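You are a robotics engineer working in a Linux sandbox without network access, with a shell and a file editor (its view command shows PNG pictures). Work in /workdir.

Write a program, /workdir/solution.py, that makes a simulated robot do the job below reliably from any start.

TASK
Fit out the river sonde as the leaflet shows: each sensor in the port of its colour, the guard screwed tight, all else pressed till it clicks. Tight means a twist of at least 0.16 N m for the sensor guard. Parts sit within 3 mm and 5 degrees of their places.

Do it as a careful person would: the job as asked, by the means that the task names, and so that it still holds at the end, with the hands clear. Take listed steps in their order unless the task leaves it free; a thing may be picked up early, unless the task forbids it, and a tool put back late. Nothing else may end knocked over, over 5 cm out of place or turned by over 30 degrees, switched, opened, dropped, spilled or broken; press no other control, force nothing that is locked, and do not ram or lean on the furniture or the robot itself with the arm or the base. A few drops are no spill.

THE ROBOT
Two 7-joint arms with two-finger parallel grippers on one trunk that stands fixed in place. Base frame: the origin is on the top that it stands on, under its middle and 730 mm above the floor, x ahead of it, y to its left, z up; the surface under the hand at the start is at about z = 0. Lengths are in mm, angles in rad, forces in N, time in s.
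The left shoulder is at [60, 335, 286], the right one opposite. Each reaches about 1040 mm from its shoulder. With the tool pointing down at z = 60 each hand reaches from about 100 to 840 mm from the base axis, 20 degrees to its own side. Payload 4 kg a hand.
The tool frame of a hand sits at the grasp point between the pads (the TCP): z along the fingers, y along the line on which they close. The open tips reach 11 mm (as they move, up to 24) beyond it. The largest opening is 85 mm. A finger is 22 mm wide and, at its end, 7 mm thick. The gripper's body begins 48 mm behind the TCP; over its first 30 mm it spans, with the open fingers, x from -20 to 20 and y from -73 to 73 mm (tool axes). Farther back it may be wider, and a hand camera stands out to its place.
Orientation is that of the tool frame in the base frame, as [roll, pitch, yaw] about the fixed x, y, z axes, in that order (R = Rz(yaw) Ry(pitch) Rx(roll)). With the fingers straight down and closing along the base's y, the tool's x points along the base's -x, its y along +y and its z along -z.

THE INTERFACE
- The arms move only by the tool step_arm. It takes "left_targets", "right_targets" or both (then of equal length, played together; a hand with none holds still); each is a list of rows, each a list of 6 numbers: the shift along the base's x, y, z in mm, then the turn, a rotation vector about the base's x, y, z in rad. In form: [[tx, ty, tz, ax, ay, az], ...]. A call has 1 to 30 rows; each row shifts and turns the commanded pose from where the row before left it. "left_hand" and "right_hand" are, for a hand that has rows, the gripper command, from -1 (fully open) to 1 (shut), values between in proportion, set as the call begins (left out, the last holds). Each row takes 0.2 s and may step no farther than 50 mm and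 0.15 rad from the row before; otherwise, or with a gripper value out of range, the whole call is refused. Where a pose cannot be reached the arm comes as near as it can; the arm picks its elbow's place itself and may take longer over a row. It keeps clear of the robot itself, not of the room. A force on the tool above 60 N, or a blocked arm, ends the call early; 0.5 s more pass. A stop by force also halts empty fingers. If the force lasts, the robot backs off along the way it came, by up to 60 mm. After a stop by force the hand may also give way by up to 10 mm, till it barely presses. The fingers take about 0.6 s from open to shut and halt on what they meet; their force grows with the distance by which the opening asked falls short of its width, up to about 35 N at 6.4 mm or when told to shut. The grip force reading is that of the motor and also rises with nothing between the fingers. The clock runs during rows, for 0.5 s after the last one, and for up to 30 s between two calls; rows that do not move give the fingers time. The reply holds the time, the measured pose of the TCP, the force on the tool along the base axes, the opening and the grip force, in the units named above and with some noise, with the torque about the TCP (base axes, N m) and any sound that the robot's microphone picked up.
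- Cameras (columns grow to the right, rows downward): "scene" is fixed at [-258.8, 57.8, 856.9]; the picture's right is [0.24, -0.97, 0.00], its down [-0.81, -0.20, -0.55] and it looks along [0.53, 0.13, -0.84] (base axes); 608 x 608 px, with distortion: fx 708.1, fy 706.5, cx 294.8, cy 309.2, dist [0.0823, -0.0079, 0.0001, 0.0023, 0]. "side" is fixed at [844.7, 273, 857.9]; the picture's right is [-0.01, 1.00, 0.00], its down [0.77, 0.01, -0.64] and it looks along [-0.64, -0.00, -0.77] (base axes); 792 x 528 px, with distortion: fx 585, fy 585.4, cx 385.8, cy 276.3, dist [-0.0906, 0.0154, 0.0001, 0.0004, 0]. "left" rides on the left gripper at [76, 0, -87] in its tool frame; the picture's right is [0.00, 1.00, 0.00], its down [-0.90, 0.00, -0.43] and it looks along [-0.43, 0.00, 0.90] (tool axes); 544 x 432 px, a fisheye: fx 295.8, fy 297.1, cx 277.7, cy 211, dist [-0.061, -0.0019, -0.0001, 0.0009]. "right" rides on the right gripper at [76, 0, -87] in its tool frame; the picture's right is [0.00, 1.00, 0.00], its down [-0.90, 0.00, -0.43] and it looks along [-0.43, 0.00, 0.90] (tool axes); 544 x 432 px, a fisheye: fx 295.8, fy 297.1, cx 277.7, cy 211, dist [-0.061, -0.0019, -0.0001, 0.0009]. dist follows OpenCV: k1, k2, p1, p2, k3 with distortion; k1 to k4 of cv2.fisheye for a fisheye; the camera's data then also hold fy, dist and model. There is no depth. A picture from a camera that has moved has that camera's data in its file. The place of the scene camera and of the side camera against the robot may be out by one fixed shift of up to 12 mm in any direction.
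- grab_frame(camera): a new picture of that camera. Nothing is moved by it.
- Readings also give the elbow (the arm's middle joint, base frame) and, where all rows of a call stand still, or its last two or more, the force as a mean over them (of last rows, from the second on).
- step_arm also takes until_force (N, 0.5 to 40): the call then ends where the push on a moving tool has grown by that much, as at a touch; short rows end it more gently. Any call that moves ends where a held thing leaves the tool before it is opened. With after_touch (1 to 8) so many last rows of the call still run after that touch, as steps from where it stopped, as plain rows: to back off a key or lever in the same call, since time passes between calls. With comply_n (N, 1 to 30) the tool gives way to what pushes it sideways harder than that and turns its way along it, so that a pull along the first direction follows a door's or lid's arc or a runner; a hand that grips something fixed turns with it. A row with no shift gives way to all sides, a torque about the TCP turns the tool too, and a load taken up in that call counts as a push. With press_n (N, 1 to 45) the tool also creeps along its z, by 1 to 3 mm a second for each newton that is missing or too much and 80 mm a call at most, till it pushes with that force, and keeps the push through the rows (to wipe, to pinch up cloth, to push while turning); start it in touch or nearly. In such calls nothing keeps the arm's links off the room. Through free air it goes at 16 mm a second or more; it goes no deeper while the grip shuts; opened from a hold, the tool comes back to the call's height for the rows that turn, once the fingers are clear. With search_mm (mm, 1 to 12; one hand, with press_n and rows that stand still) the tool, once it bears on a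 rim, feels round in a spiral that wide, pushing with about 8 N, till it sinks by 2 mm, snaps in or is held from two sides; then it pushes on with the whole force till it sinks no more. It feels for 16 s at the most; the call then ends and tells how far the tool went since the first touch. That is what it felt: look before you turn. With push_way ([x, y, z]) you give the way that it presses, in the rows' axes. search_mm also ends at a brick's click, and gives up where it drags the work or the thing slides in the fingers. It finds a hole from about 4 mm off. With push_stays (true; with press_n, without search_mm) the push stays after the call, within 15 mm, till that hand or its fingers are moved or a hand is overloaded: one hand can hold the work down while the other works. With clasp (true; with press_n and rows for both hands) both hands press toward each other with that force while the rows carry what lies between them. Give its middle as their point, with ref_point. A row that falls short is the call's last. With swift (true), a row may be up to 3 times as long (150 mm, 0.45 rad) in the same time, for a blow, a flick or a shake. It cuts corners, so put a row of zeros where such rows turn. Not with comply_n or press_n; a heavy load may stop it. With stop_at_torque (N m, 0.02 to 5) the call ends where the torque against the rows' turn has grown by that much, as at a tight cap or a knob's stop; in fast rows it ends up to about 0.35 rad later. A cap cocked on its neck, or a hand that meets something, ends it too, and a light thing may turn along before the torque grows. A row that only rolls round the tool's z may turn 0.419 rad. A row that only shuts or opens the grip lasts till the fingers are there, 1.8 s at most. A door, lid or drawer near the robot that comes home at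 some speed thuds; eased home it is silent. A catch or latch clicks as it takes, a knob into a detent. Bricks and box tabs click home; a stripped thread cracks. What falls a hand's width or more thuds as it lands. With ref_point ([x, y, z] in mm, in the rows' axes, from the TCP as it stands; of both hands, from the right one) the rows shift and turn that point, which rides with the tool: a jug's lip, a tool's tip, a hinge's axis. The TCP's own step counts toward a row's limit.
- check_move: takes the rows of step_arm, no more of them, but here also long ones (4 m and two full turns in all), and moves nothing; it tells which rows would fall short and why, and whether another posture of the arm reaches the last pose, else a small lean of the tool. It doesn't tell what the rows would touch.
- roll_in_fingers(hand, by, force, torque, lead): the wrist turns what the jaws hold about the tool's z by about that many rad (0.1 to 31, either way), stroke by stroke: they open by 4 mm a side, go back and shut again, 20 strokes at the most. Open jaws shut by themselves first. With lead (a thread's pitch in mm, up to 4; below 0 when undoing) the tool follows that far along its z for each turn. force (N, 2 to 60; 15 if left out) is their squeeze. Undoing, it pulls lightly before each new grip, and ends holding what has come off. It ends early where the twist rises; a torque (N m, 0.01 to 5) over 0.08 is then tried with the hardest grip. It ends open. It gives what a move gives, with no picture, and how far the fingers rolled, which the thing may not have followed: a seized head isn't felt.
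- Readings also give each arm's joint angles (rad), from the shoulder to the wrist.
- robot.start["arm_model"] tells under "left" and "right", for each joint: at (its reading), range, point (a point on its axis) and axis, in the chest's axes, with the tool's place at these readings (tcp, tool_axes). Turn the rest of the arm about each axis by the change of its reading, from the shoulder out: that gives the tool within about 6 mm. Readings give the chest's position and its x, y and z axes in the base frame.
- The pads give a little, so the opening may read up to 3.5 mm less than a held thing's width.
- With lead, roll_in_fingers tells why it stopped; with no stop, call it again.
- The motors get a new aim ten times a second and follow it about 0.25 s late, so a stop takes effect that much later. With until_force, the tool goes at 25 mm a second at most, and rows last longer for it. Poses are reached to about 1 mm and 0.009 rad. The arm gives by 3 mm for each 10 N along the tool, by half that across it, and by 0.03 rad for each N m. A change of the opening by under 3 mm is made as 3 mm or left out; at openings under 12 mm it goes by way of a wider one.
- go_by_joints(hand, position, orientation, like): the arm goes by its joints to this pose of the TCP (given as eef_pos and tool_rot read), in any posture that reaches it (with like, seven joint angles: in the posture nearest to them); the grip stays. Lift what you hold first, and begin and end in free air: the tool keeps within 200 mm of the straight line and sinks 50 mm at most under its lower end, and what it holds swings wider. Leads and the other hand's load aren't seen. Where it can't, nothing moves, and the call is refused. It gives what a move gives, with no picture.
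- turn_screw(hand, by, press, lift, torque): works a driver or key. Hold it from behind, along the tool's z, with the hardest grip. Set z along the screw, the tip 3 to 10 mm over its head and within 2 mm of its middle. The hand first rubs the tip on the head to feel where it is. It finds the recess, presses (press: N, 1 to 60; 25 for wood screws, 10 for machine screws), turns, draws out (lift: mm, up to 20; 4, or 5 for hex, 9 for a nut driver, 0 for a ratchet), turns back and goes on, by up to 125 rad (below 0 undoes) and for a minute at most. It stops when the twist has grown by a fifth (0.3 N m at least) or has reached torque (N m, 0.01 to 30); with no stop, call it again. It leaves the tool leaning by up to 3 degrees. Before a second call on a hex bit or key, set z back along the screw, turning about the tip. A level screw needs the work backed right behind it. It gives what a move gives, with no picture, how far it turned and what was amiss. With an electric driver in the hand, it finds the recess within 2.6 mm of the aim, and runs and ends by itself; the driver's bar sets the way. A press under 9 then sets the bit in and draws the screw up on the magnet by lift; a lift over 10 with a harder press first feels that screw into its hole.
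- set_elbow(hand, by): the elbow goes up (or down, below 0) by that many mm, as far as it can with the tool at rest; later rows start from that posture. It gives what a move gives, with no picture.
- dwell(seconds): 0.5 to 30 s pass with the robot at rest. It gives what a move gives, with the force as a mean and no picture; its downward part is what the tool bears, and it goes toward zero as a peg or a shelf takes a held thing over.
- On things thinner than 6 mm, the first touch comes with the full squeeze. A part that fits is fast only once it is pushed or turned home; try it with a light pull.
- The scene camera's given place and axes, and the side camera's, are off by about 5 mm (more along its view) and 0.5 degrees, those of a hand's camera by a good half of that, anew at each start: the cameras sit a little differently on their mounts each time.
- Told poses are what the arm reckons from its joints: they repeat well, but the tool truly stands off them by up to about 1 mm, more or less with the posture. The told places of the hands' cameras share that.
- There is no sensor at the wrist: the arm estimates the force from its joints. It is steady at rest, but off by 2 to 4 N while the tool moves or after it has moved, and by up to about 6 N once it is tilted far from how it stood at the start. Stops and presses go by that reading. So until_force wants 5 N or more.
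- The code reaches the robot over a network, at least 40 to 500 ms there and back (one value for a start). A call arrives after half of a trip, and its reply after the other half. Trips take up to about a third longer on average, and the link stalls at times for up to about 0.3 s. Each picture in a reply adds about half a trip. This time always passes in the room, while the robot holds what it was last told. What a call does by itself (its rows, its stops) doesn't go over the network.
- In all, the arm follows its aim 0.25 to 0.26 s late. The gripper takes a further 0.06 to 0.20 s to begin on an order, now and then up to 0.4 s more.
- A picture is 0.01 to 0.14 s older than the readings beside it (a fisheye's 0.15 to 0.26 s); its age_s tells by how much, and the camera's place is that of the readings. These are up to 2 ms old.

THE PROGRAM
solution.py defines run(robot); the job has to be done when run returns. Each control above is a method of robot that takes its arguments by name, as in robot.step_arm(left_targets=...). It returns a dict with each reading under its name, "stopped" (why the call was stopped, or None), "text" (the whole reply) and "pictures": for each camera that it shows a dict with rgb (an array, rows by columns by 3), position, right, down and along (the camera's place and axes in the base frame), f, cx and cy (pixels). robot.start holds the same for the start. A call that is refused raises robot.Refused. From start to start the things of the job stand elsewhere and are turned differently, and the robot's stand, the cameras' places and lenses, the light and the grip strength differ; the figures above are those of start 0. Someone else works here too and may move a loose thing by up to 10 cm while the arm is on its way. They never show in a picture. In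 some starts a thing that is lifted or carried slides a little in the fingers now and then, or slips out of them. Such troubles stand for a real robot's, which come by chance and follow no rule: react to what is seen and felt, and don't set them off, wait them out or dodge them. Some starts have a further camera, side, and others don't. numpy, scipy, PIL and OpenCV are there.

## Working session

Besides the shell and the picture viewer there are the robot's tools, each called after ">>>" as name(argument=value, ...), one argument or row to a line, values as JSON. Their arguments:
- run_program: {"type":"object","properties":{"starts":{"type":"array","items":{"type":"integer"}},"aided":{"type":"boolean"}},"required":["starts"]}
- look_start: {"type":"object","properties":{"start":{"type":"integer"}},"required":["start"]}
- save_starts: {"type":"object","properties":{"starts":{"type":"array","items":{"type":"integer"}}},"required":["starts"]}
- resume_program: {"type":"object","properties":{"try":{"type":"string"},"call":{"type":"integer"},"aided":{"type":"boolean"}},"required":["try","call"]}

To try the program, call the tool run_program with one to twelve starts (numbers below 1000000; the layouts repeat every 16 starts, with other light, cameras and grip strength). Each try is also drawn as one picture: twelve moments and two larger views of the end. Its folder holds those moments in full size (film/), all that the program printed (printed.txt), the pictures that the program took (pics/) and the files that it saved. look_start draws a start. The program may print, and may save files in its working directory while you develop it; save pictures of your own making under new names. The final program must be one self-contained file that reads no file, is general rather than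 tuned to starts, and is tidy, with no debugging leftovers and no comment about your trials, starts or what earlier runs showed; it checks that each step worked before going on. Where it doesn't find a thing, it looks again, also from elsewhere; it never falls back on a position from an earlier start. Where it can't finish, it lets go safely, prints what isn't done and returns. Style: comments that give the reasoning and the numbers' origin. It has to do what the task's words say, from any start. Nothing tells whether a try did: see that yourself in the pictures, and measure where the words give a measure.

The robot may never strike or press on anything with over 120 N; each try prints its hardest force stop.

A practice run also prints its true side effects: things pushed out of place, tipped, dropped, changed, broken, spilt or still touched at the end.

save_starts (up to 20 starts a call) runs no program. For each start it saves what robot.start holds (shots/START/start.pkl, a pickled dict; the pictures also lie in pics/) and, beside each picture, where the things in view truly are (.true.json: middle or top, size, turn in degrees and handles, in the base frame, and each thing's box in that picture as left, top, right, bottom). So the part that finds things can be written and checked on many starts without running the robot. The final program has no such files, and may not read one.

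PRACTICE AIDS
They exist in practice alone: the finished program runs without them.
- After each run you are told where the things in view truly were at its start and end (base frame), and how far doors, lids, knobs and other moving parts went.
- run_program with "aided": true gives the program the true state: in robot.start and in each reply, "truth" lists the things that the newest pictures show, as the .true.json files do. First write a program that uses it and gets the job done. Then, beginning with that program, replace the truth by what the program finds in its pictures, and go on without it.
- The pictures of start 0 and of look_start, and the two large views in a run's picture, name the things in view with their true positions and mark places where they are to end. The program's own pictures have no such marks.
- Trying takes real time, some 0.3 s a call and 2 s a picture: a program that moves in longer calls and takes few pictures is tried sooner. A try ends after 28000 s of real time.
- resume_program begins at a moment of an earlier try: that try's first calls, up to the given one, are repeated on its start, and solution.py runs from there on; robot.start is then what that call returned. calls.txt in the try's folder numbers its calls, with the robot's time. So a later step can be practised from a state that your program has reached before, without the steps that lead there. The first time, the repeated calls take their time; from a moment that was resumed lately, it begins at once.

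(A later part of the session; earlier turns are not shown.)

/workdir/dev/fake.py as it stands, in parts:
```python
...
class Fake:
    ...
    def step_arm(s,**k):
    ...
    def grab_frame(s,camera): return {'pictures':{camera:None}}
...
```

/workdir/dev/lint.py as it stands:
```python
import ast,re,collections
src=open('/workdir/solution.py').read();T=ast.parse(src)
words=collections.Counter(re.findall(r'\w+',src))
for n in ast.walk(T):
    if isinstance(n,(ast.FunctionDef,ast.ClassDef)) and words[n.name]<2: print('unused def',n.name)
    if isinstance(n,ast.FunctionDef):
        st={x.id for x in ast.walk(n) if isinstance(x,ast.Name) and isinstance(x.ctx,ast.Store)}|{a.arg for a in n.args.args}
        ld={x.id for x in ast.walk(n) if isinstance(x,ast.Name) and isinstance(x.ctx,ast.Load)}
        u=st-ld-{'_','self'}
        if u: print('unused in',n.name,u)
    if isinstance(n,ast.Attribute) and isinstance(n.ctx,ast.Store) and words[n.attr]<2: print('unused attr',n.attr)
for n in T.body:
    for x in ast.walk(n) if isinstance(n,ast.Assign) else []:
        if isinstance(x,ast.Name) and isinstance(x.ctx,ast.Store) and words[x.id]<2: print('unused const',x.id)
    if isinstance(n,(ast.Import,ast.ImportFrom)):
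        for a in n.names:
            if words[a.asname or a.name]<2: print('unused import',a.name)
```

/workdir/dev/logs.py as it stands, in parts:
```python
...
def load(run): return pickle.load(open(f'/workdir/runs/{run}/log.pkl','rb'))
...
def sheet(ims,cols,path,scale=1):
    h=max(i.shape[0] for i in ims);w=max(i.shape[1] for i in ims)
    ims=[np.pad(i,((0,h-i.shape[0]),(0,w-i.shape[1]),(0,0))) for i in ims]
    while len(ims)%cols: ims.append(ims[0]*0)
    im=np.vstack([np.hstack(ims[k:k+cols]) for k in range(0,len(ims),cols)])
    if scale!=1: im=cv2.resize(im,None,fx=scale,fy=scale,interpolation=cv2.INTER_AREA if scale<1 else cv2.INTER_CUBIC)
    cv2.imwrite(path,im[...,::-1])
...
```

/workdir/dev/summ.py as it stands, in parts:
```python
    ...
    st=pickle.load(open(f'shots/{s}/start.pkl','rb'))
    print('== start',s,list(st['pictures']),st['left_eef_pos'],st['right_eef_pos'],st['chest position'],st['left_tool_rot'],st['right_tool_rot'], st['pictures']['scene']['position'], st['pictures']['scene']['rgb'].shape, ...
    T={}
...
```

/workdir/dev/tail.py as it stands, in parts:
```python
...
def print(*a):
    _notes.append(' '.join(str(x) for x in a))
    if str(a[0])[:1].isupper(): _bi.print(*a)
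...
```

>>> run_program(
  starts=[100,101,102,103,104,105,106,107,108,109,110,111],
)

```text
start 100: the program ran to its end; ended at 583 s after 281 calls; force stops 0; side effects: none; picture: runs/041_start100/film.png
truly, at the start (base frame, mm): pH sensor middle [239.0, 145.0, 47.0], turned -117.0 degrees; conductivity sensor middle [276.0, 217.0, 47.0], turned -117.0 degrees; optical sensor middle [221.0, 110.0, 47.0], turned -117.0 degrees; turbidity sensor middle [258.0, 181.0, 47.0], turned -117.0 degrees; sensor wiper middle [210.0, 71.0, 58.0], turned -117.0 degrees; sensor guard middle [220.0, -146.0, 29.0], turned 52.0 degrees; steel sinker middle [419.0, -123.0, 13.0], turned -40.0 degrees; sonde leaflet middle [583.0, 12.0, 133.0], turned -93.0 degrees; sensor holder middle [239.0, 145.0, 19.0], turned -117.0 degrees; seal packet middle [640.0, 540.0, 20.0], turned -86.0 degrees
truly, at the end (base frame, mm): pH sensor middle [309.0, 91.0, 113.0], turned -47.0 degrees; conductivity sensor middle [309.0, 69.0, 113.0], turned 89.0 degrees; optical sensor middle [331.0, 69.0, 113.0], turned -122.0 degrees; turbidity sensor middle [331.0, 91.0, 113.0], turned -91.0 degrees; sensor wiper middle [327.0, 80.0, 124.0], turned -89.0 degrees; sensor guard middle [320.0, 80.0, 129.0], turned 61.0 degrees; steel sinker middle [320.0, 80.0, 195.0], turned -40.0 degrees; sensor holder middle [239.0, 145.0, 19.0], turned -117.0 degrees; sonde leaflet middle [583.0, 12.0, 133.0], turned -93.0 degrees
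The sonde is fitted out.

start 101: the program ran to its end; ended at 1012 s after 460 calls; force stops 0; side effects: none; picture: runs/041_start101/film.png
truly, at the start (base frame, mm): pH sensor middle [196.0, 330.0, 47.0], turned -98.0 degrees; conductivity sensor middle [207.0, 409.0, 47.0], turned -98.0 degrees; optical sensor middle [190.0, 290.0, 47.0], turned -98.0 degrees; turbidity sensor middle [201.0, 370.0, 47.0], turned -98.0 degrees; sensor wiper middle [192.0, 250.0, 58.0], turned -98.0 degrees; sensor guard middle [184.0, -26.0, 29.0], turned -178.0 degrees; steel sinker middle [198.0, -129.0, 13.0], turned -156.0 degrees; sonde leaflet middle [438.0, 183.0, 133.0], turned -79.0 degrees; seal packet middle [540.0, 540.0, 20.0], turned -86.0 degrees; sensor holder middle [196.0, 330.0, 19.0], turned -98.0 degrees
truly, at the end (base frame, mm): pH sensor middle [209.0, 91.0, 113.0], turned -47.0 degrees; conductivity sensor middle [209.0, 69.0, 113.0], turned -137.0 degrees; optical sensor middle [231.0, 69.0, 113.0], turned -77.0 degrees; turbidity sensor middle [231.0, 91.0, 113.0], turned 73.0 degrees; sensor wiper middle [227.0, 80.0, 124.0], turned -89.0 degrees; sensor guard middle [220.0, 80.0, 129.0], turned -60.0 degrees; steel sinker middle [220.0, 80.0, 195.0], turned -160.0 degrees; sonde leaflet middle [438.0, 183.0, 133.0], turned -79.0 degrees; sensor holder middle [196.0, 330.0, 19.0], turned -98.0 degrees
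Trouble: the part slipped out of the right hand
Trouble: the part slipped out of the right hand
Trouble: the part slipped out of the left hand
The sonde is fitted out.

start 102: the program ran to its end; ended at 601 s after 273 calls; force stops 0; side effects: none; picture: runs/041_start102/film.png
truly, at the start (base frame, mm): pH sensor middle [489.0, 184.0, 47.0], turned -157.0 degrees; conductivity sensor middle [563.0, 215.0, 47.0], turned -157.0 degrees; optical sensor middle [452.0, 168.0, 47.0], turned -157.0 degrees; turbidity sensor middle [526.0, 199.0, 47.0], turned -157.0 degrees; sensor wiper middle [419.0, 145.0, 58.0], turned -157.0 degrees; sensor guard middle [262.0, -18.0, 29.0], turned -148.0 degrees; steel sinker middle [130.0, 156.0, 13.0], turned -123.0 degrees; sonde leaflet middle [436.0, -134.0, 133.0], turned -138.0 degrees; sensor holder middle [489.0, 184.0, 19.0], turned -157.0 degrees
truly, at the end (base frame, mm): pH sensor middle [283.0, 129.0, 113.0], turned 104.0 degrees; conductivity sensor middle [267.0, 113.0, 113.0], turned -151.0 degrees; optical sensor middle [283.0, 98.0, 113.0], turned -135.0 degrees; turbidity sensor middle [298.0, 113.0, 113.0], turned -136.0 degrees; sensor wiper middle [288.0, 108.0, 124.0], turned -135.0 degrees; sensor guard middle [283.0, 113.0, 129.0], turned 60.0 degrees; steel sinker middle [283.0, 113.0, 195.0], turned -168.0 degrees; sonde leaflet middle [436.0, -134.0, 133.0], turned -138.0 degrees; sensor holder middle [489.0, 184.0, 19.0], turned -157.0 degrees
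The sonde is fitted out.

start 103: the program ran to its end; ended at 655 s after 290 calls; force stops 0; side effects: none; picture: runs/041_start103/film.png
truly, at the start (base frame, mm): pH sensor middle [400.0, 317.0, 47.0], turned -70.0 degrees; conductivity sensor middle [373.0, 392.0, 47.0], turned -70.0 degrees; optical sensor middle [414.0, 280.0, 47.0], turned -70.0 degrees; turbidity sensor middle [387.0, 355.0, 47.0], turned -70.0 degrees; sensor wiper middle [436.0, 245.0, 58.0], turned -70.0 degrees; sensor guard middle [445.0, 26.0, 29.0], turned 85.0 degrees; steel sinker middle [379.0, -150.0, 13.0], turned 121.0 degrees; sensor holder middle [400.0, 317.0, 19.0], turned -70.0 degrees; seal packet middle [640.0, 540.0, 20.0], turned -86.0 degrees; sonde leaflet middle [615.0, 41.0, 133.0], turned -88.0 degrees
truly, at the end (base frame, mm): pH sensor middle [309.0, 91.0, 113.0], turned 163.0 degrees; conductivity sensor middle [309.0, 69.0, 113.0], turned 119.0 degrees; optical sensor middle [331.0, 69.0, 113.0], turned -62.0 degrees; turbidity sensor middle [331.0, 91.0, 113.0], turned -92.0 degrees; sensor wiper middle [327.0, 80.0, 124.0], turned -89.0 degrees; sensor guard middle [320.0, 80.0, 129.0], turned 61.0 degrees; steel sinker middle [320.0, 80.0, 195.0], turned 121.0 degrees; sonde leaflet middle [615.0, 41.0, 133.0], turned -88.0 degrees; sensor holder middle [401.0, 317.0, 19.0], turned -70.0 degrees
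The sonde is fitted out.

start 104: the program ran to its end; ended at 682 s after 304 calls; force stops 0; side effects: none; picture: runs/041_start104/film.png
truly, at the start (base frame, mm): pH sensor middle [325.0, 231.0, 47.0], turned -167.0 degrees; conductivity sensor middle [403.0, 249.0, 47.0], turned -167.0 degrees; optical sensor middle [286.0, 222.0, 47.0], turned -167.0 degrees; turbidity sensor middle [364.0, 240.0, 47.0], turned -167.0 degrees; sensor wiper middle [249.0, 205.0, 58.0], turned -167.0 degrees; sensor guard middle [197.0, -21.0, 29.0], turned -89.0 degrees; steel sinker middle [72.0, 148.0, 13.0], turned -16.0 degrees; sonde leaflet middle [444.0, -77.0, 133.0], turned -138.0 degrees; sensor holder middle [325.0, 231.0, 19.0], turned -167.0 degrees
truly, at the end (base frame, mm): pH sensor middle [283.0, 129.0, 113.0], turned 106.0 degrees; conductivity sensor middle [267.0, 113.0, 113.0], turned 136.0 degrees; optical sensor middle [283.0, 98.0, 113.0], turned -149.0 degrees; turbidity sensor middle [298.0, 113.0, 113.0], turned -149.0 degrees; sensor wiper middle [288.0, 108.0, 124.0], turned -135.0 degrees; sensor guard middle [283.0, 113.0, 129.0], turned -104.0 degrees; steel sinker middle [283.0, 113.0, 195.0], turned -61.0 degrees; sensor holder middle [325.0, 231.0, 19.0], turned -167.0 degrees; sonde leaflet middle [444.0, -77.0, 133.0], turned -138.0 degrees
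Trouble: the guard is not as it seemed
The sonde is fitted out.

start 105: the program ran to its end; ended at 641 s after 262 calls; force stops 0; side effects: none; picture: runs/041_start105/film.png
truly, at the start (base frame, mm): pH sensor middle [130.0, 141.0, 47.0], turned -68.0 degrees; conductivity sensor middle [100.0, 215.0, 47.0], turned -68.0 degrees; optical sensor middle [146.0, 104.0, 47.0], turned -68.0 degrees; turbidity sensor middle [115.0, 178.0, 47.0], turned -68.0 degrees; sensor wiper middle [168.0, 71.0, 58.0], turned -68.0 degrees; sensor guard middle [270.0, 122.0, 29.0], turned -77.0 degrees; steel sinker middle [280.0, -152.0, 13.0], turned -69.0 degrees; sonde leaflet middle [508.0, -10.0, 133.0], turned -95.0 degrees; seal packet middle [540.0, 440.0, 20.0], turned -86.0 degrees; sensor holder middle [130.0, 141.0, 19.0], turned -68.0 degrees
truly, at the end (base frame, mm): pH sensor middle [209.0, -9.0, 113.0], turned -14.0 degrees; conductivity sensor middle [209.0, -31.0, 113.0], turned 46.0 degrees; optical sensor middle [231.0, -31.0, 113.0], turned -119.0 degrees; turbidity sensor middle [231.0, -9.0, 113.0], turned -89.0 degrees; sensor wiper middle [227.0, -20.0, 124.0], turned -90.0 degrees; sensor guard middle [220.0, -20.0, 129.0], turned -60.0 degrees; steel sinker middle [220.0, -20.0, 195.0], turned -83.0 degrees; sensor holder middle [130.0, 141.0, 19.0], turned -68.0 degrees; sonde leaflet middle [508.0, -10.0, 133.0], turned -95.0 degrees
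The sonde is fitted out.

start 106: the program ran to its end; ended at 786 s after 307 calls; force stops 0; side effects: none; picture: runs/041_start106/film.png
truly, at the start (base frame, mm): pH sensor middle [304.0, 349.0, 47.0], turned -123.0 degrees; conductivity sensor middle [348.0, 416.0, 47.0], turned -123.0 degrees; optical sensor middle [283.0, 315.0, 47.0], turned -123.0 degrees; turbidity sensor middle [326.0, 383.0, 47.0], turned -123.0 degrees; sensor wiper middle [268.0, 277.0, 58.0], turned -123.0 degrees; sensor guard middle [191.0, 36.0, 29.0], turned -31.0 degrees; steel sinker middle [294.0, -250.0, 13.0], turned -57.0 degrees; sonde leaflet middle [500.0, 58.0, 133.0], turned -93.0 degrees; seal packet middle [590.0, 590.0, 20.0], turned -86.0 degrees; sensor holder middle [304.0, 349.0, 19.0], turned -123.0 degrees
truly, at the end (base frame, mm): pH sensor middle [259.0, 141.0, 113.0], turned 166.0 degrees; conductivity sensor middle [259.0, 119.0, 113.0], turned 92.0 degrees; optical sensor middle [281.0, 119.0, 113.0], turned -104.0 degrees; turbidity sensor middle [281.0, 141.0, 113.0], turned 107.0 degrees; sensor wiper middle [277.0, 130.0, 124.0], turned -91.0 degrees; sensor guard middle [270.0, 130.0, 129.0], turned -76.0 degrees; steel sinker middle [270.0, 130.0, 195.0], turned 3.0 degrees; sonde leaflet middle [500.0, 58.0, 133.0], turned -93.0 degrees; sensor holder middle [305.0, 349.0, 19.0], turned -122.0 degrees
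Trouble: the sinker is not as it seemed
The sonde is fitted out.

start 107: the program ran to its end; ended at 634 s after 258 calls; force stops 0; side effects: none; picture: runs/041_start107/film.png
truly, at the start (base frame, mm): pH sensor middle [272.0, 249.0, 47.0], turned -60.0 degrees; conductivity sensor middle [233.0, 318.0, 47.0], turned -60.0 degrees; optical sensor middle [292.0, 214.0, 47.0], turned -60.0 degrees; turbidity sensor middle [253.0, 283.0, 47.0], turned -60.0 degrees; sensor wiper middle [319.0, 183.0, 58.0], turned -60.0 degrees; sensor guard middle [251.0, -297.0, 29.0], turned 179.0 degrees; steel sinker middle [237.0, -72.0, 13.0], turned 128.0 degrees; sonde leaflet middle [573.0, 58.0, 133.0], turned -91.0 degrees; seal packet middle [590.0, 490.0, 20.0], turned -86.0 degrees; sensor holder middle [272.0, 249.0, 19.0], turned -60.0 degrees
truly, at the end (base frame, mm): pH sensor middle [259.0, 41.0, 113.0], turned -16.0 degrees; conductivity sensor middle [259.0, 19.0, 113.0], turned -91.0 degrees; optical sensor middle [281.0, 19.0, 113.0], turned -121.0 degrees; turbidity sensor middle [281.0, 41.0, 113.0], turned -91.0 degrees; sensor wiper middle [277.0, 30.0, 124.0], turned -92.0 degrees; sensor guard middle [270.0, 30.0, 129.0], turned 60.0 degrees; steel sinker middle [270.0, 30.0, 195.0], turned -173.0 degrees; sonde leaflet middle [573.0, 58.0, 133.0], turned -91.0 degrees; sensor holder middle [272.0, 249.0, 19.0], turned -60.0 degrees
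The sonde is fitted out.

start 108: the program ran to its end; ended at 710 s after 293 calls; force stops 0; side effects: none; picture: runs/041_start108/film.png
truly, at the start (base frame, mm): pH sensor middle [184.0, 210.0, 47.0], turned -65.0 degrees; conductivity sensor middle [150.0, 282.0, 47.0], turned -65.0 degrees; optical sensor middle [202.0, 173.0, 47.0], turned -65.0 degrees; turbidity sensor middle [167.0, 246.0, 47.0], turned -65.0 degrees; sensor wiper middle [226.0, 141.0, 58.0], turned -65.0 degrees; sensor guard middle [259.0, -184.0, 29.0], turned 59.0 degrees; steel sinker middle [134.0, -228.0, 13.0], turned 66.0 degrees; sonde leaflet middle [484.0, -107.0, 133.0], turned -98.0 degrees; seal packet middle [540.0, 440.0, 20.0], turned -86.0 degrees
truly, at the end (base frame, mm): pH sensor middle [209.0, -9.0, 113.0], turned -16.0 degrees; conductivity sensor middle [209.0, -31.0, 113.0], turned -167.0 degrees; optical sensor middle [231.0, -31.0, 113.0], turned -61.0 degrees; turbidity sensor middle [231.0, -9.0, 113.0], turned -106.0 degrees; sensor wiper middle [227.0, -20.0, 124.0], turned -89.0 degrees; sensor guard middle [220.0, -20.0, 129.0], turned 45.0 degrees; steel sinker middle [220.0, -20.0, 195.0], turned 66.0 degrees; sonde leaflet middle [484.0, -107.0, 133.0], turned -98.0 degrees; sensor holder middle [184.0, 210.0, 19.0], turned -65.0 degrees
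The sonde is fitted out.

start 109: the program ran to its end; ended at 597 s after 282 calls; force stops 0; side effects: none; picture: runs/041_start109/film.png
truly, at the start (base frame, mm): pH sensor middle [221.0, 171.0, 47.0], turned -110.0 degrees; conductivity sensor middle [248.0, 246.0, 47.0], turned -110.0 degrees; optical sensor middle [208.0, 133.0, 47.0], turned -110.0 degrees; turbidity sensor middle [235.0, 209.0, 47.0], turned -110.0 degrees; sensor wiper middle [202.0, 93.0, 58.0], turned -110.0 degrees; sensor guard middle [419.0, 59.0, 29.0], turned 76.0 degrees; steel sinker middle [436.0, -135.0, 13.0], turned -36.0 degrees; sonde leaflet middle [604.0, 139.0, 133.0], turned -91.0 degrees; sensor holder middle [221.0, 171.0, 19.0], turned -110.0 degrees
truly, at the end (base frame, mm): pH sensor middle [309.0, 91.0, 113.0], turned 155.0 degrees; conductivity sensor middle [309.0, 69.0, 113.0], turned -77.0 degrees; optical sensor middle [331.0, 69.0, 113.0], turned -152.0 degrees; turbidity sensor middle [331.0, 91.0, 113.0], turned -92.0 degrees; sensor wiper middle [327.0, 80.0, 124.0], turned -91.0 degrees; sensor guard middle [320.0, 80.0, 129.0], turned -59.0 degrees; steel sinker middle [320.0, 80.0, 195.0], turned 4.0 degrees; sensor holder middle [221.0, 171.0, 19.0], turned -110.0 degrees; sonde leaflet middle [604.0, 139.0, 133.0], turned -91.0 degrees
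Trouble: the part slipped out of the right hand
The sonde is fitted out.

start 110: the program ran to its end; ended at 677 s after 276 calls; force stops 0; side effects: none; picture: runs/041_start110/film.png
truly, at the start (base frame, mm): pH sensor middle [152.0, 170.0, 47.0], turned -75.0 degrees; conductivity sensor middle [132.0, 247.0, 47.0], turned -75.0 degrees; optical sensor middle [162.0, 131.0, 47.0], turned -75.0 degrees; turbidity sensor middle [142.0, 208.0, 47.0], turned -75.0 degrees; sensor wiper middle [180.0, 95.0, 58.0], turned -75.0 degrees; sensor guard middle [171.0, -177.0, 29.0], turned 131.0 degrees; steel sinker middle [310.0, -166.0, 13.0], turned 154.0 degrees; sonde leaflet middle [485.0, -78.0, 133.0], turned -85.0 degrees; seal packet middle [540.0, 440.0, 20.0], turned -86.0 degrees; sensor holder middle [152.0, 170.0, 19.0], turned -75.0 degrees
truly, at the end (base frame, mm): pH sensor middle [209.0, -9.0, 113.0], turned -30.0 degrees; conductivity sensor middle [209.0, -31.0, 113.0], turned -165.0 degrees; optical sensor middle [231.0, -31.0, 113.0], turned -119.0 degrees; turbidity sensor middle [231.0, -9.0, 113.0], turned -104.0 degrees; sensor wiper middle [227.0, -20.0, 124.0], turned -90.0 degrees; sensor guard middle [220.0, -20.0, 129.0], turned 60.0 degrees; steel sinker middle [220.0, -20.0, 195.0], turned 154.0 degrees; sonde leaflet middle [485.0, -78.0, 133.0], turned -85.0 degrees; sensor holder middle [152.0, 170.0, 19.0], turned -75.0 degrees
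The sonde is fitted out.

start 111: the program ran to its end; ended at 563 s after 279 calls; force stops 0; side effects: none; picture: runs/041_start111/film.png
truly, at the start (base frame, mm): pH sensor middle [337.0, 231.0, 47.0], turned -85.0 degrees; conductivity sensor middle [330.0, 311.0, 47.0], turned -85.0 degrees; optical sensor middle [341.0, 191.0, 47.0], turned -85.0 degrees; turbidity sensor middle [334.0, 271.0, 47.0], turned -85.0 degrees; sensor wiper middle [353.0, 152.0, 58.0], turned -85.0 degrees; sensor guard middle [133.0, 59.0, 29.0], turned 10.0 degrees; steel sinker middle [178.0, -205.0, 13.0], turned 77.0 degrees; sonde leaflet middle [525.0, 37.0, 133.0], turned -95.0 degrees; seal packet middle [590.0, 490.0, 20.0], turned -86.0 degrees; sensor holder middle [337.0, 231.0, 19.0], turned -85.0 degrees
truly, at the end (base frame, mm): pH sensor middle [259.0, 41.0, 113.0], turned -29.0 degrees; conductivity sensor middle [259.0, 19.0, 113.0], turned -122.0 degrees; optical sensor middle [281.0, 19.0, 113.0], turned -121.0 degrees; turbidity sensor middle [281.0, 41.0, 113.0], turned -109.0 degrees; sensor wiper middle [277.0, 30.0, 124.0], turned -92.0 degrees; sensor guard middle [270.0, 30.0, 129.0], turned -60.0 degrees; steel sinker middle [270.0, 30.0, 195.0], turned 154.0 degrees; sonde leaflet middle [525.0, 37.0, 133.0], turned -95.0 degrees; sensor holder middle [338.0, 231.0, 19.0], turned -85.0 degrees
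The sonde is fitted out.
```

```bash
cd /workdir/dev; python3 - <<'E'
import cv2,numpy as np
from logs import *
ims=[]
for s in range(100,112):
    im=cv2.imread(f'../runs/041_start{s}/film.png')[600:1000,120:520,::-1].copy();cv2.putText(im,str(s),(5,30),0,1,(255,255,0),2);ims.append(im)
sheet(ims,4,'o.png')
L=load('039_start1')
for i in range(617,626):
    n,k,r=L[i];print(i,n,{a:b for a,b in k.items() if 'targets' not in a},r.get('left_ft_torque'),r.get('left_tool_rot'),r.get('left_opening'),r.get('stopped'),r.get('heard'))
E
grep -n roll_in ../runs/041_start111/calls.txt; sed -n '225,245p' ../runs/041_start111/calls.txt
```

```text
617 step_arm {'until_force': 8.0} [0.02, 0.16, -0.06] [3.14, 0.004, -1.039] 85.3 None None
618 step_arm {} [0.08, 0.19, -0.08] [3.14, 0.003, -1.049] 85.3 None None
619 roll_in_fingers {'hand': 'left', 'by': 31, 'torque': 0.25, 'lead': 2.0} [-0.03, 0.04, 0.0] [3.135, -0.005, 1.382] 71.7 None None
620 roll_in_fingers {'hand': 'left', 'by': 31, 'torque': 0.25, 'lead': 2.0} [0.03, 0.08, 0.02] [-3.138, 0.004, -3.093] 71.1 the twist at the wrist rose to the torque asked for None
621 step_arm {'left_hand': 1.0} [0.06, 0.12, 0.02] [-3.138, 0.004, -3.093] 57.1 None None
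622 step_arm {'stop_at_torque': 0.5} [0.0, 0.17, 0.17] [-3.138, 0.003, 3.11] 57.1 stopped in row 6 (left hand): the torque grew by the amount asked; the commanded pose is now the measured one None
623 step_arm {'left_hand': -1.0} [0.03, 0.19, 0.07] [-3.138, 0.003, 3.11] 85.3 None None
624 step_arm {} [0.0, 0.05, -0.08] [-3.136, 0.005, 3.11] 85.3 None None
625 step_arm {} [-0.03, 0.1, -0.06] [-3.138, 0.003, 3.11] 85.3 None None
228:228 452.5 s roll_in_fingers
229:229 478.2 s roll_in_fingers
225 382.8 s step_arm
226 383.8 s step_arm
227 387.1 s step_arm
228 452.5 s roll_in_fingers
229 478.2 s roll_in_fingers
230 479.7 s step_arm
231 481.9 s step_arm
232 483.4 s step_arm
233 484.4 s step_arm
234 485.2 s step_arm
235 485.3 s grab_frame
236 485.9 s check_move
237 490.4 s step_arm
238 490.6 s check_move
239 497.3 s step_arm
240 500.5 s step_arm
241 501.3 s step_arm
242 501.3 s grab_frame
243 502.4 s step_arm
244 503.2 s step_arm
245 503.3 s grab_frame
```

View /workdir/dev/o.png

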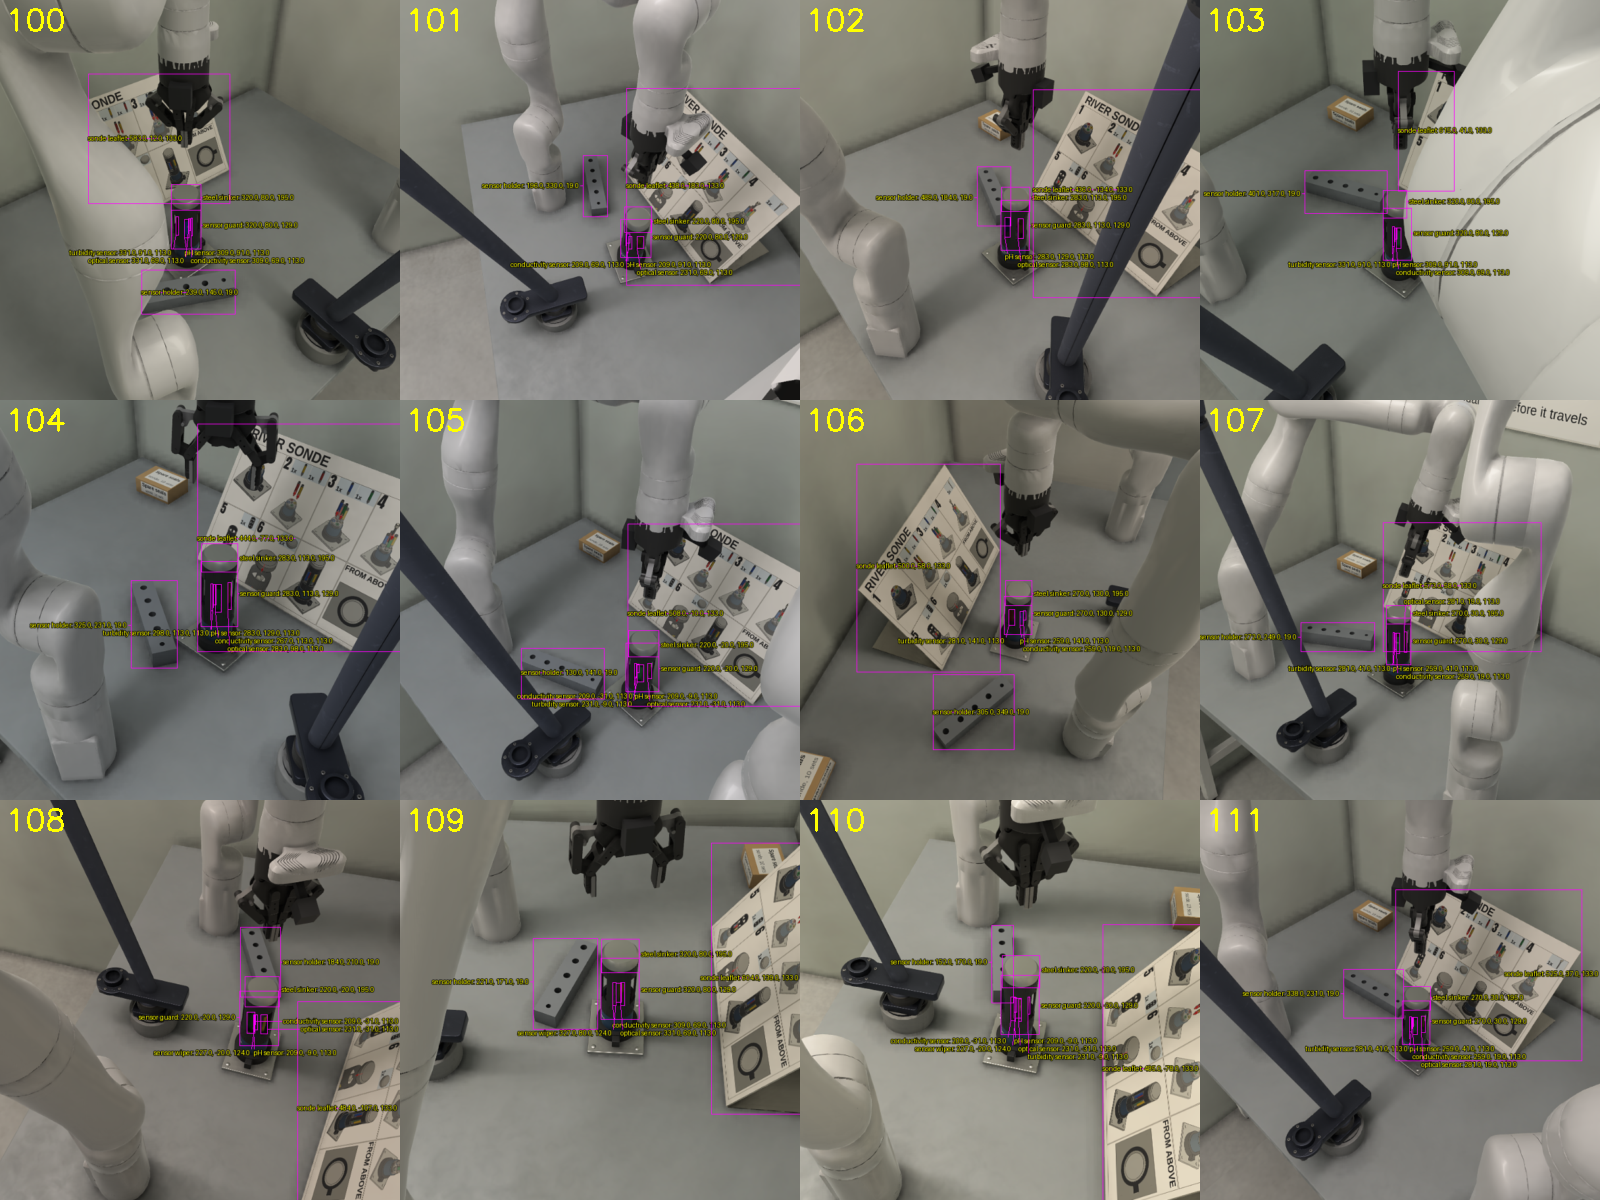

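```bash
cd /workdir; cmp solution.py dev/versions/040_final.py && cat > solution.py <<'E'
import numpy as np
def run(robot):
    r=robot.step_arm(left_targets=[[0]*6]*3,right_targets=[[0]*6]*3)
    s=min(("left","right"),key=lambda s:r[s+"_eef_pos"][2])
    def go(rows,**k): return robot.step_arm(**{s+"_targets":rows},**k)
    def guard():
        for cam in("scene",s):
            T=[(t["centre"],t["yaw"]) for t in robot.grab_frame(camera=cam).get("truth",[]) if "guard" in t["name"]]
            if T: return T
    r=go([[0]*6]*3);print(s,"open",r[s+"_eef_pos"],r[s+"_ft_torque"],guard())
    r=go([[0]*6]*4,**{s+"_hand":1});print("shut",r[s+"_opening"],r[s+"_ft_torque"],r[s+"_tool_rot"][2])
    for k in range(34):
        r=go([[0,0,0,0,0,0.004 if k<24 else 0.03]]+[[0]*6]*2)
        print(k,r[s+"_ft_torque"][2],r[s+"_tool_rot"][2],guard() if k%8==7 or k==33 else "")
E
```

```text
(no output)
```

>>> resume_program(
  try="041_start111",
  call=232,
  aided=true,
)

```text
start 111: the program ran to its end; ended at 528 s after 43 calls; force stops 0; side effects: sd guard is still touched; picture: runs/042_start111/film.png
truly, at the start (base frame, mm): pH sensor middle [337.0, 231.0, 47.0], turned -85.0 degrees; conductivity sensor middle [330.0, 311.0, 47.0], turned -85.0 degrees; optical sensor middle [341.0, 191.0, 47.0], turned -85.0 degrees; turbidity sensor middle [334.0, 271.0, 47.0], turned -85.0 degrees; sensor wiper middle [353.0, 152.0, 58.0], turned -85.0 degrees; sensor guard middle [133.0, 59.0, 29.0], turned 10.0 degrees; steel sinker middle [178.0, -205.0, 13.0], turned 77.0 degrees; sonde leaflet middle [525.0, 37.0, 133.0], turned -95.0 degrees; seal packet middle [590.0, 490.0, 20.0], turned -86.0 degrees; sensor holder middle [337.0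, 231.0, 19.0], turned -85.0 degrees
truly, at the end (base frame, mm): pH sensor middle [259.0, 41.0, 113.0], turned -29.0 degrees; conductivity sensor middle [259.0, 19.0, 113.0], turned -122.0 degrees; optical sensor middle [281.0, 19.0, 113.0], turned -121.0 degrees; turbidity sensor middle [281.0, 41.0, 113.0], turned -109.0 degrees; sensor wiper middle [277.0, 30.0, 124.0], turned -92.0 degrees; sensor guard middle [270.0, 30.0, 129.0], turned -38.0 degrees; steel sinker middle [178.0, -205.0, 13.0], turned 77.0 degrees; sonde leaflet middle [525.0, 37.0, 133.0], turned -95.0 degrees; sensor holder middle [338.0, 231.0, 19.0], turned -85.0 degrees
right open [270.2, 30.0, 190.4] [-0.03, 0.28, -0.21] [([270.0, 30.0, 129.0], -60.0)]
shut 58.0 [-0.01, 0.29, -0.21] -1.023
0 -0.21 -1.023 
1 -0.47 -1.023 
2 -0.47 -1.023 
3 -0.45 -1.014 
4 -0.45 -1.014 
5 -0.45 -1.014 
6 -0.48 -1.006 
7 -0.48 -1.006 [([270.0, 30.0, 129.0], -59.0)]
8 -0.47 -0.995 
9 -0.47 -0.995 
10 -0.44 -0.986 
11 -0.44 -0.986 
12 -0.48 -0.977 
13 -0.48 -0.977 
14 -0.46 -0.977 
15 -0.47 -0.969 [([270.0, 30.0, 129.0], -57.0)]
16 -0.48 -0.969 
17 -0.46 -0.959 
18 -0.47 -0.959 
19 -0.45 -0.951 
20 -0.44 -0.951 
21 -0.45 -0.943 
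22 -0.43 -0.943 
23 -0.46 -0.934 [([270.0, 30.0, 129.0], -55.0)]
24 -0.38 -0.906 
25 -0.27 -0.872 
26 -0.29 -0.847 
27 -0.31 -0.813 
28 -0.28 -0.784 
29 -0.28 -0.754 
30 -0.23 -0.721 
31 -0.22 -0.691 [([270.0, 30.0, 129.0], -41.0)]
32 -0.11 -0.658 
33 -0.14 -0.632 [([270.0, 30.0, 129.0], -38.0)]
```

```bash
cd /workdir; cp dev/versions/040_final.py solution.py; cmp solution.py runs/041_start111/solution.py && echo restored
```

```text
restored
```

```bash
cd /workdir; python3 -m py_compile solution.py && python3 dev/lint.py; cmp solution.py runs/040_start88/solution.py && echo same-as-tested; grep -c -i -E 'open\(|pickle|truth|start [0-9]' solution.py; grep -c 'slipped' runs/04[01]_*/printed.txt | grep -v ':0'; grep -l -E 'not where|not as it' runs/04[01]_*/printed.txt
```

```text
same-as-tested
0
runs/040_start89/printed.txt:2
runs/040_start90/printed.txt:1
runs/040_start97/printed.txt:4
runs/041_start101/printed.txt:3
runs/041_start109/printed.txt:1
runs/040_start88/printed.txt
runs/040_start89/printed.txt
runs/040_start94/printed.txt
runs/040_start97/printed.txt
runs/041_start104/printed.txt
runs/041_start106/printed.txt
```

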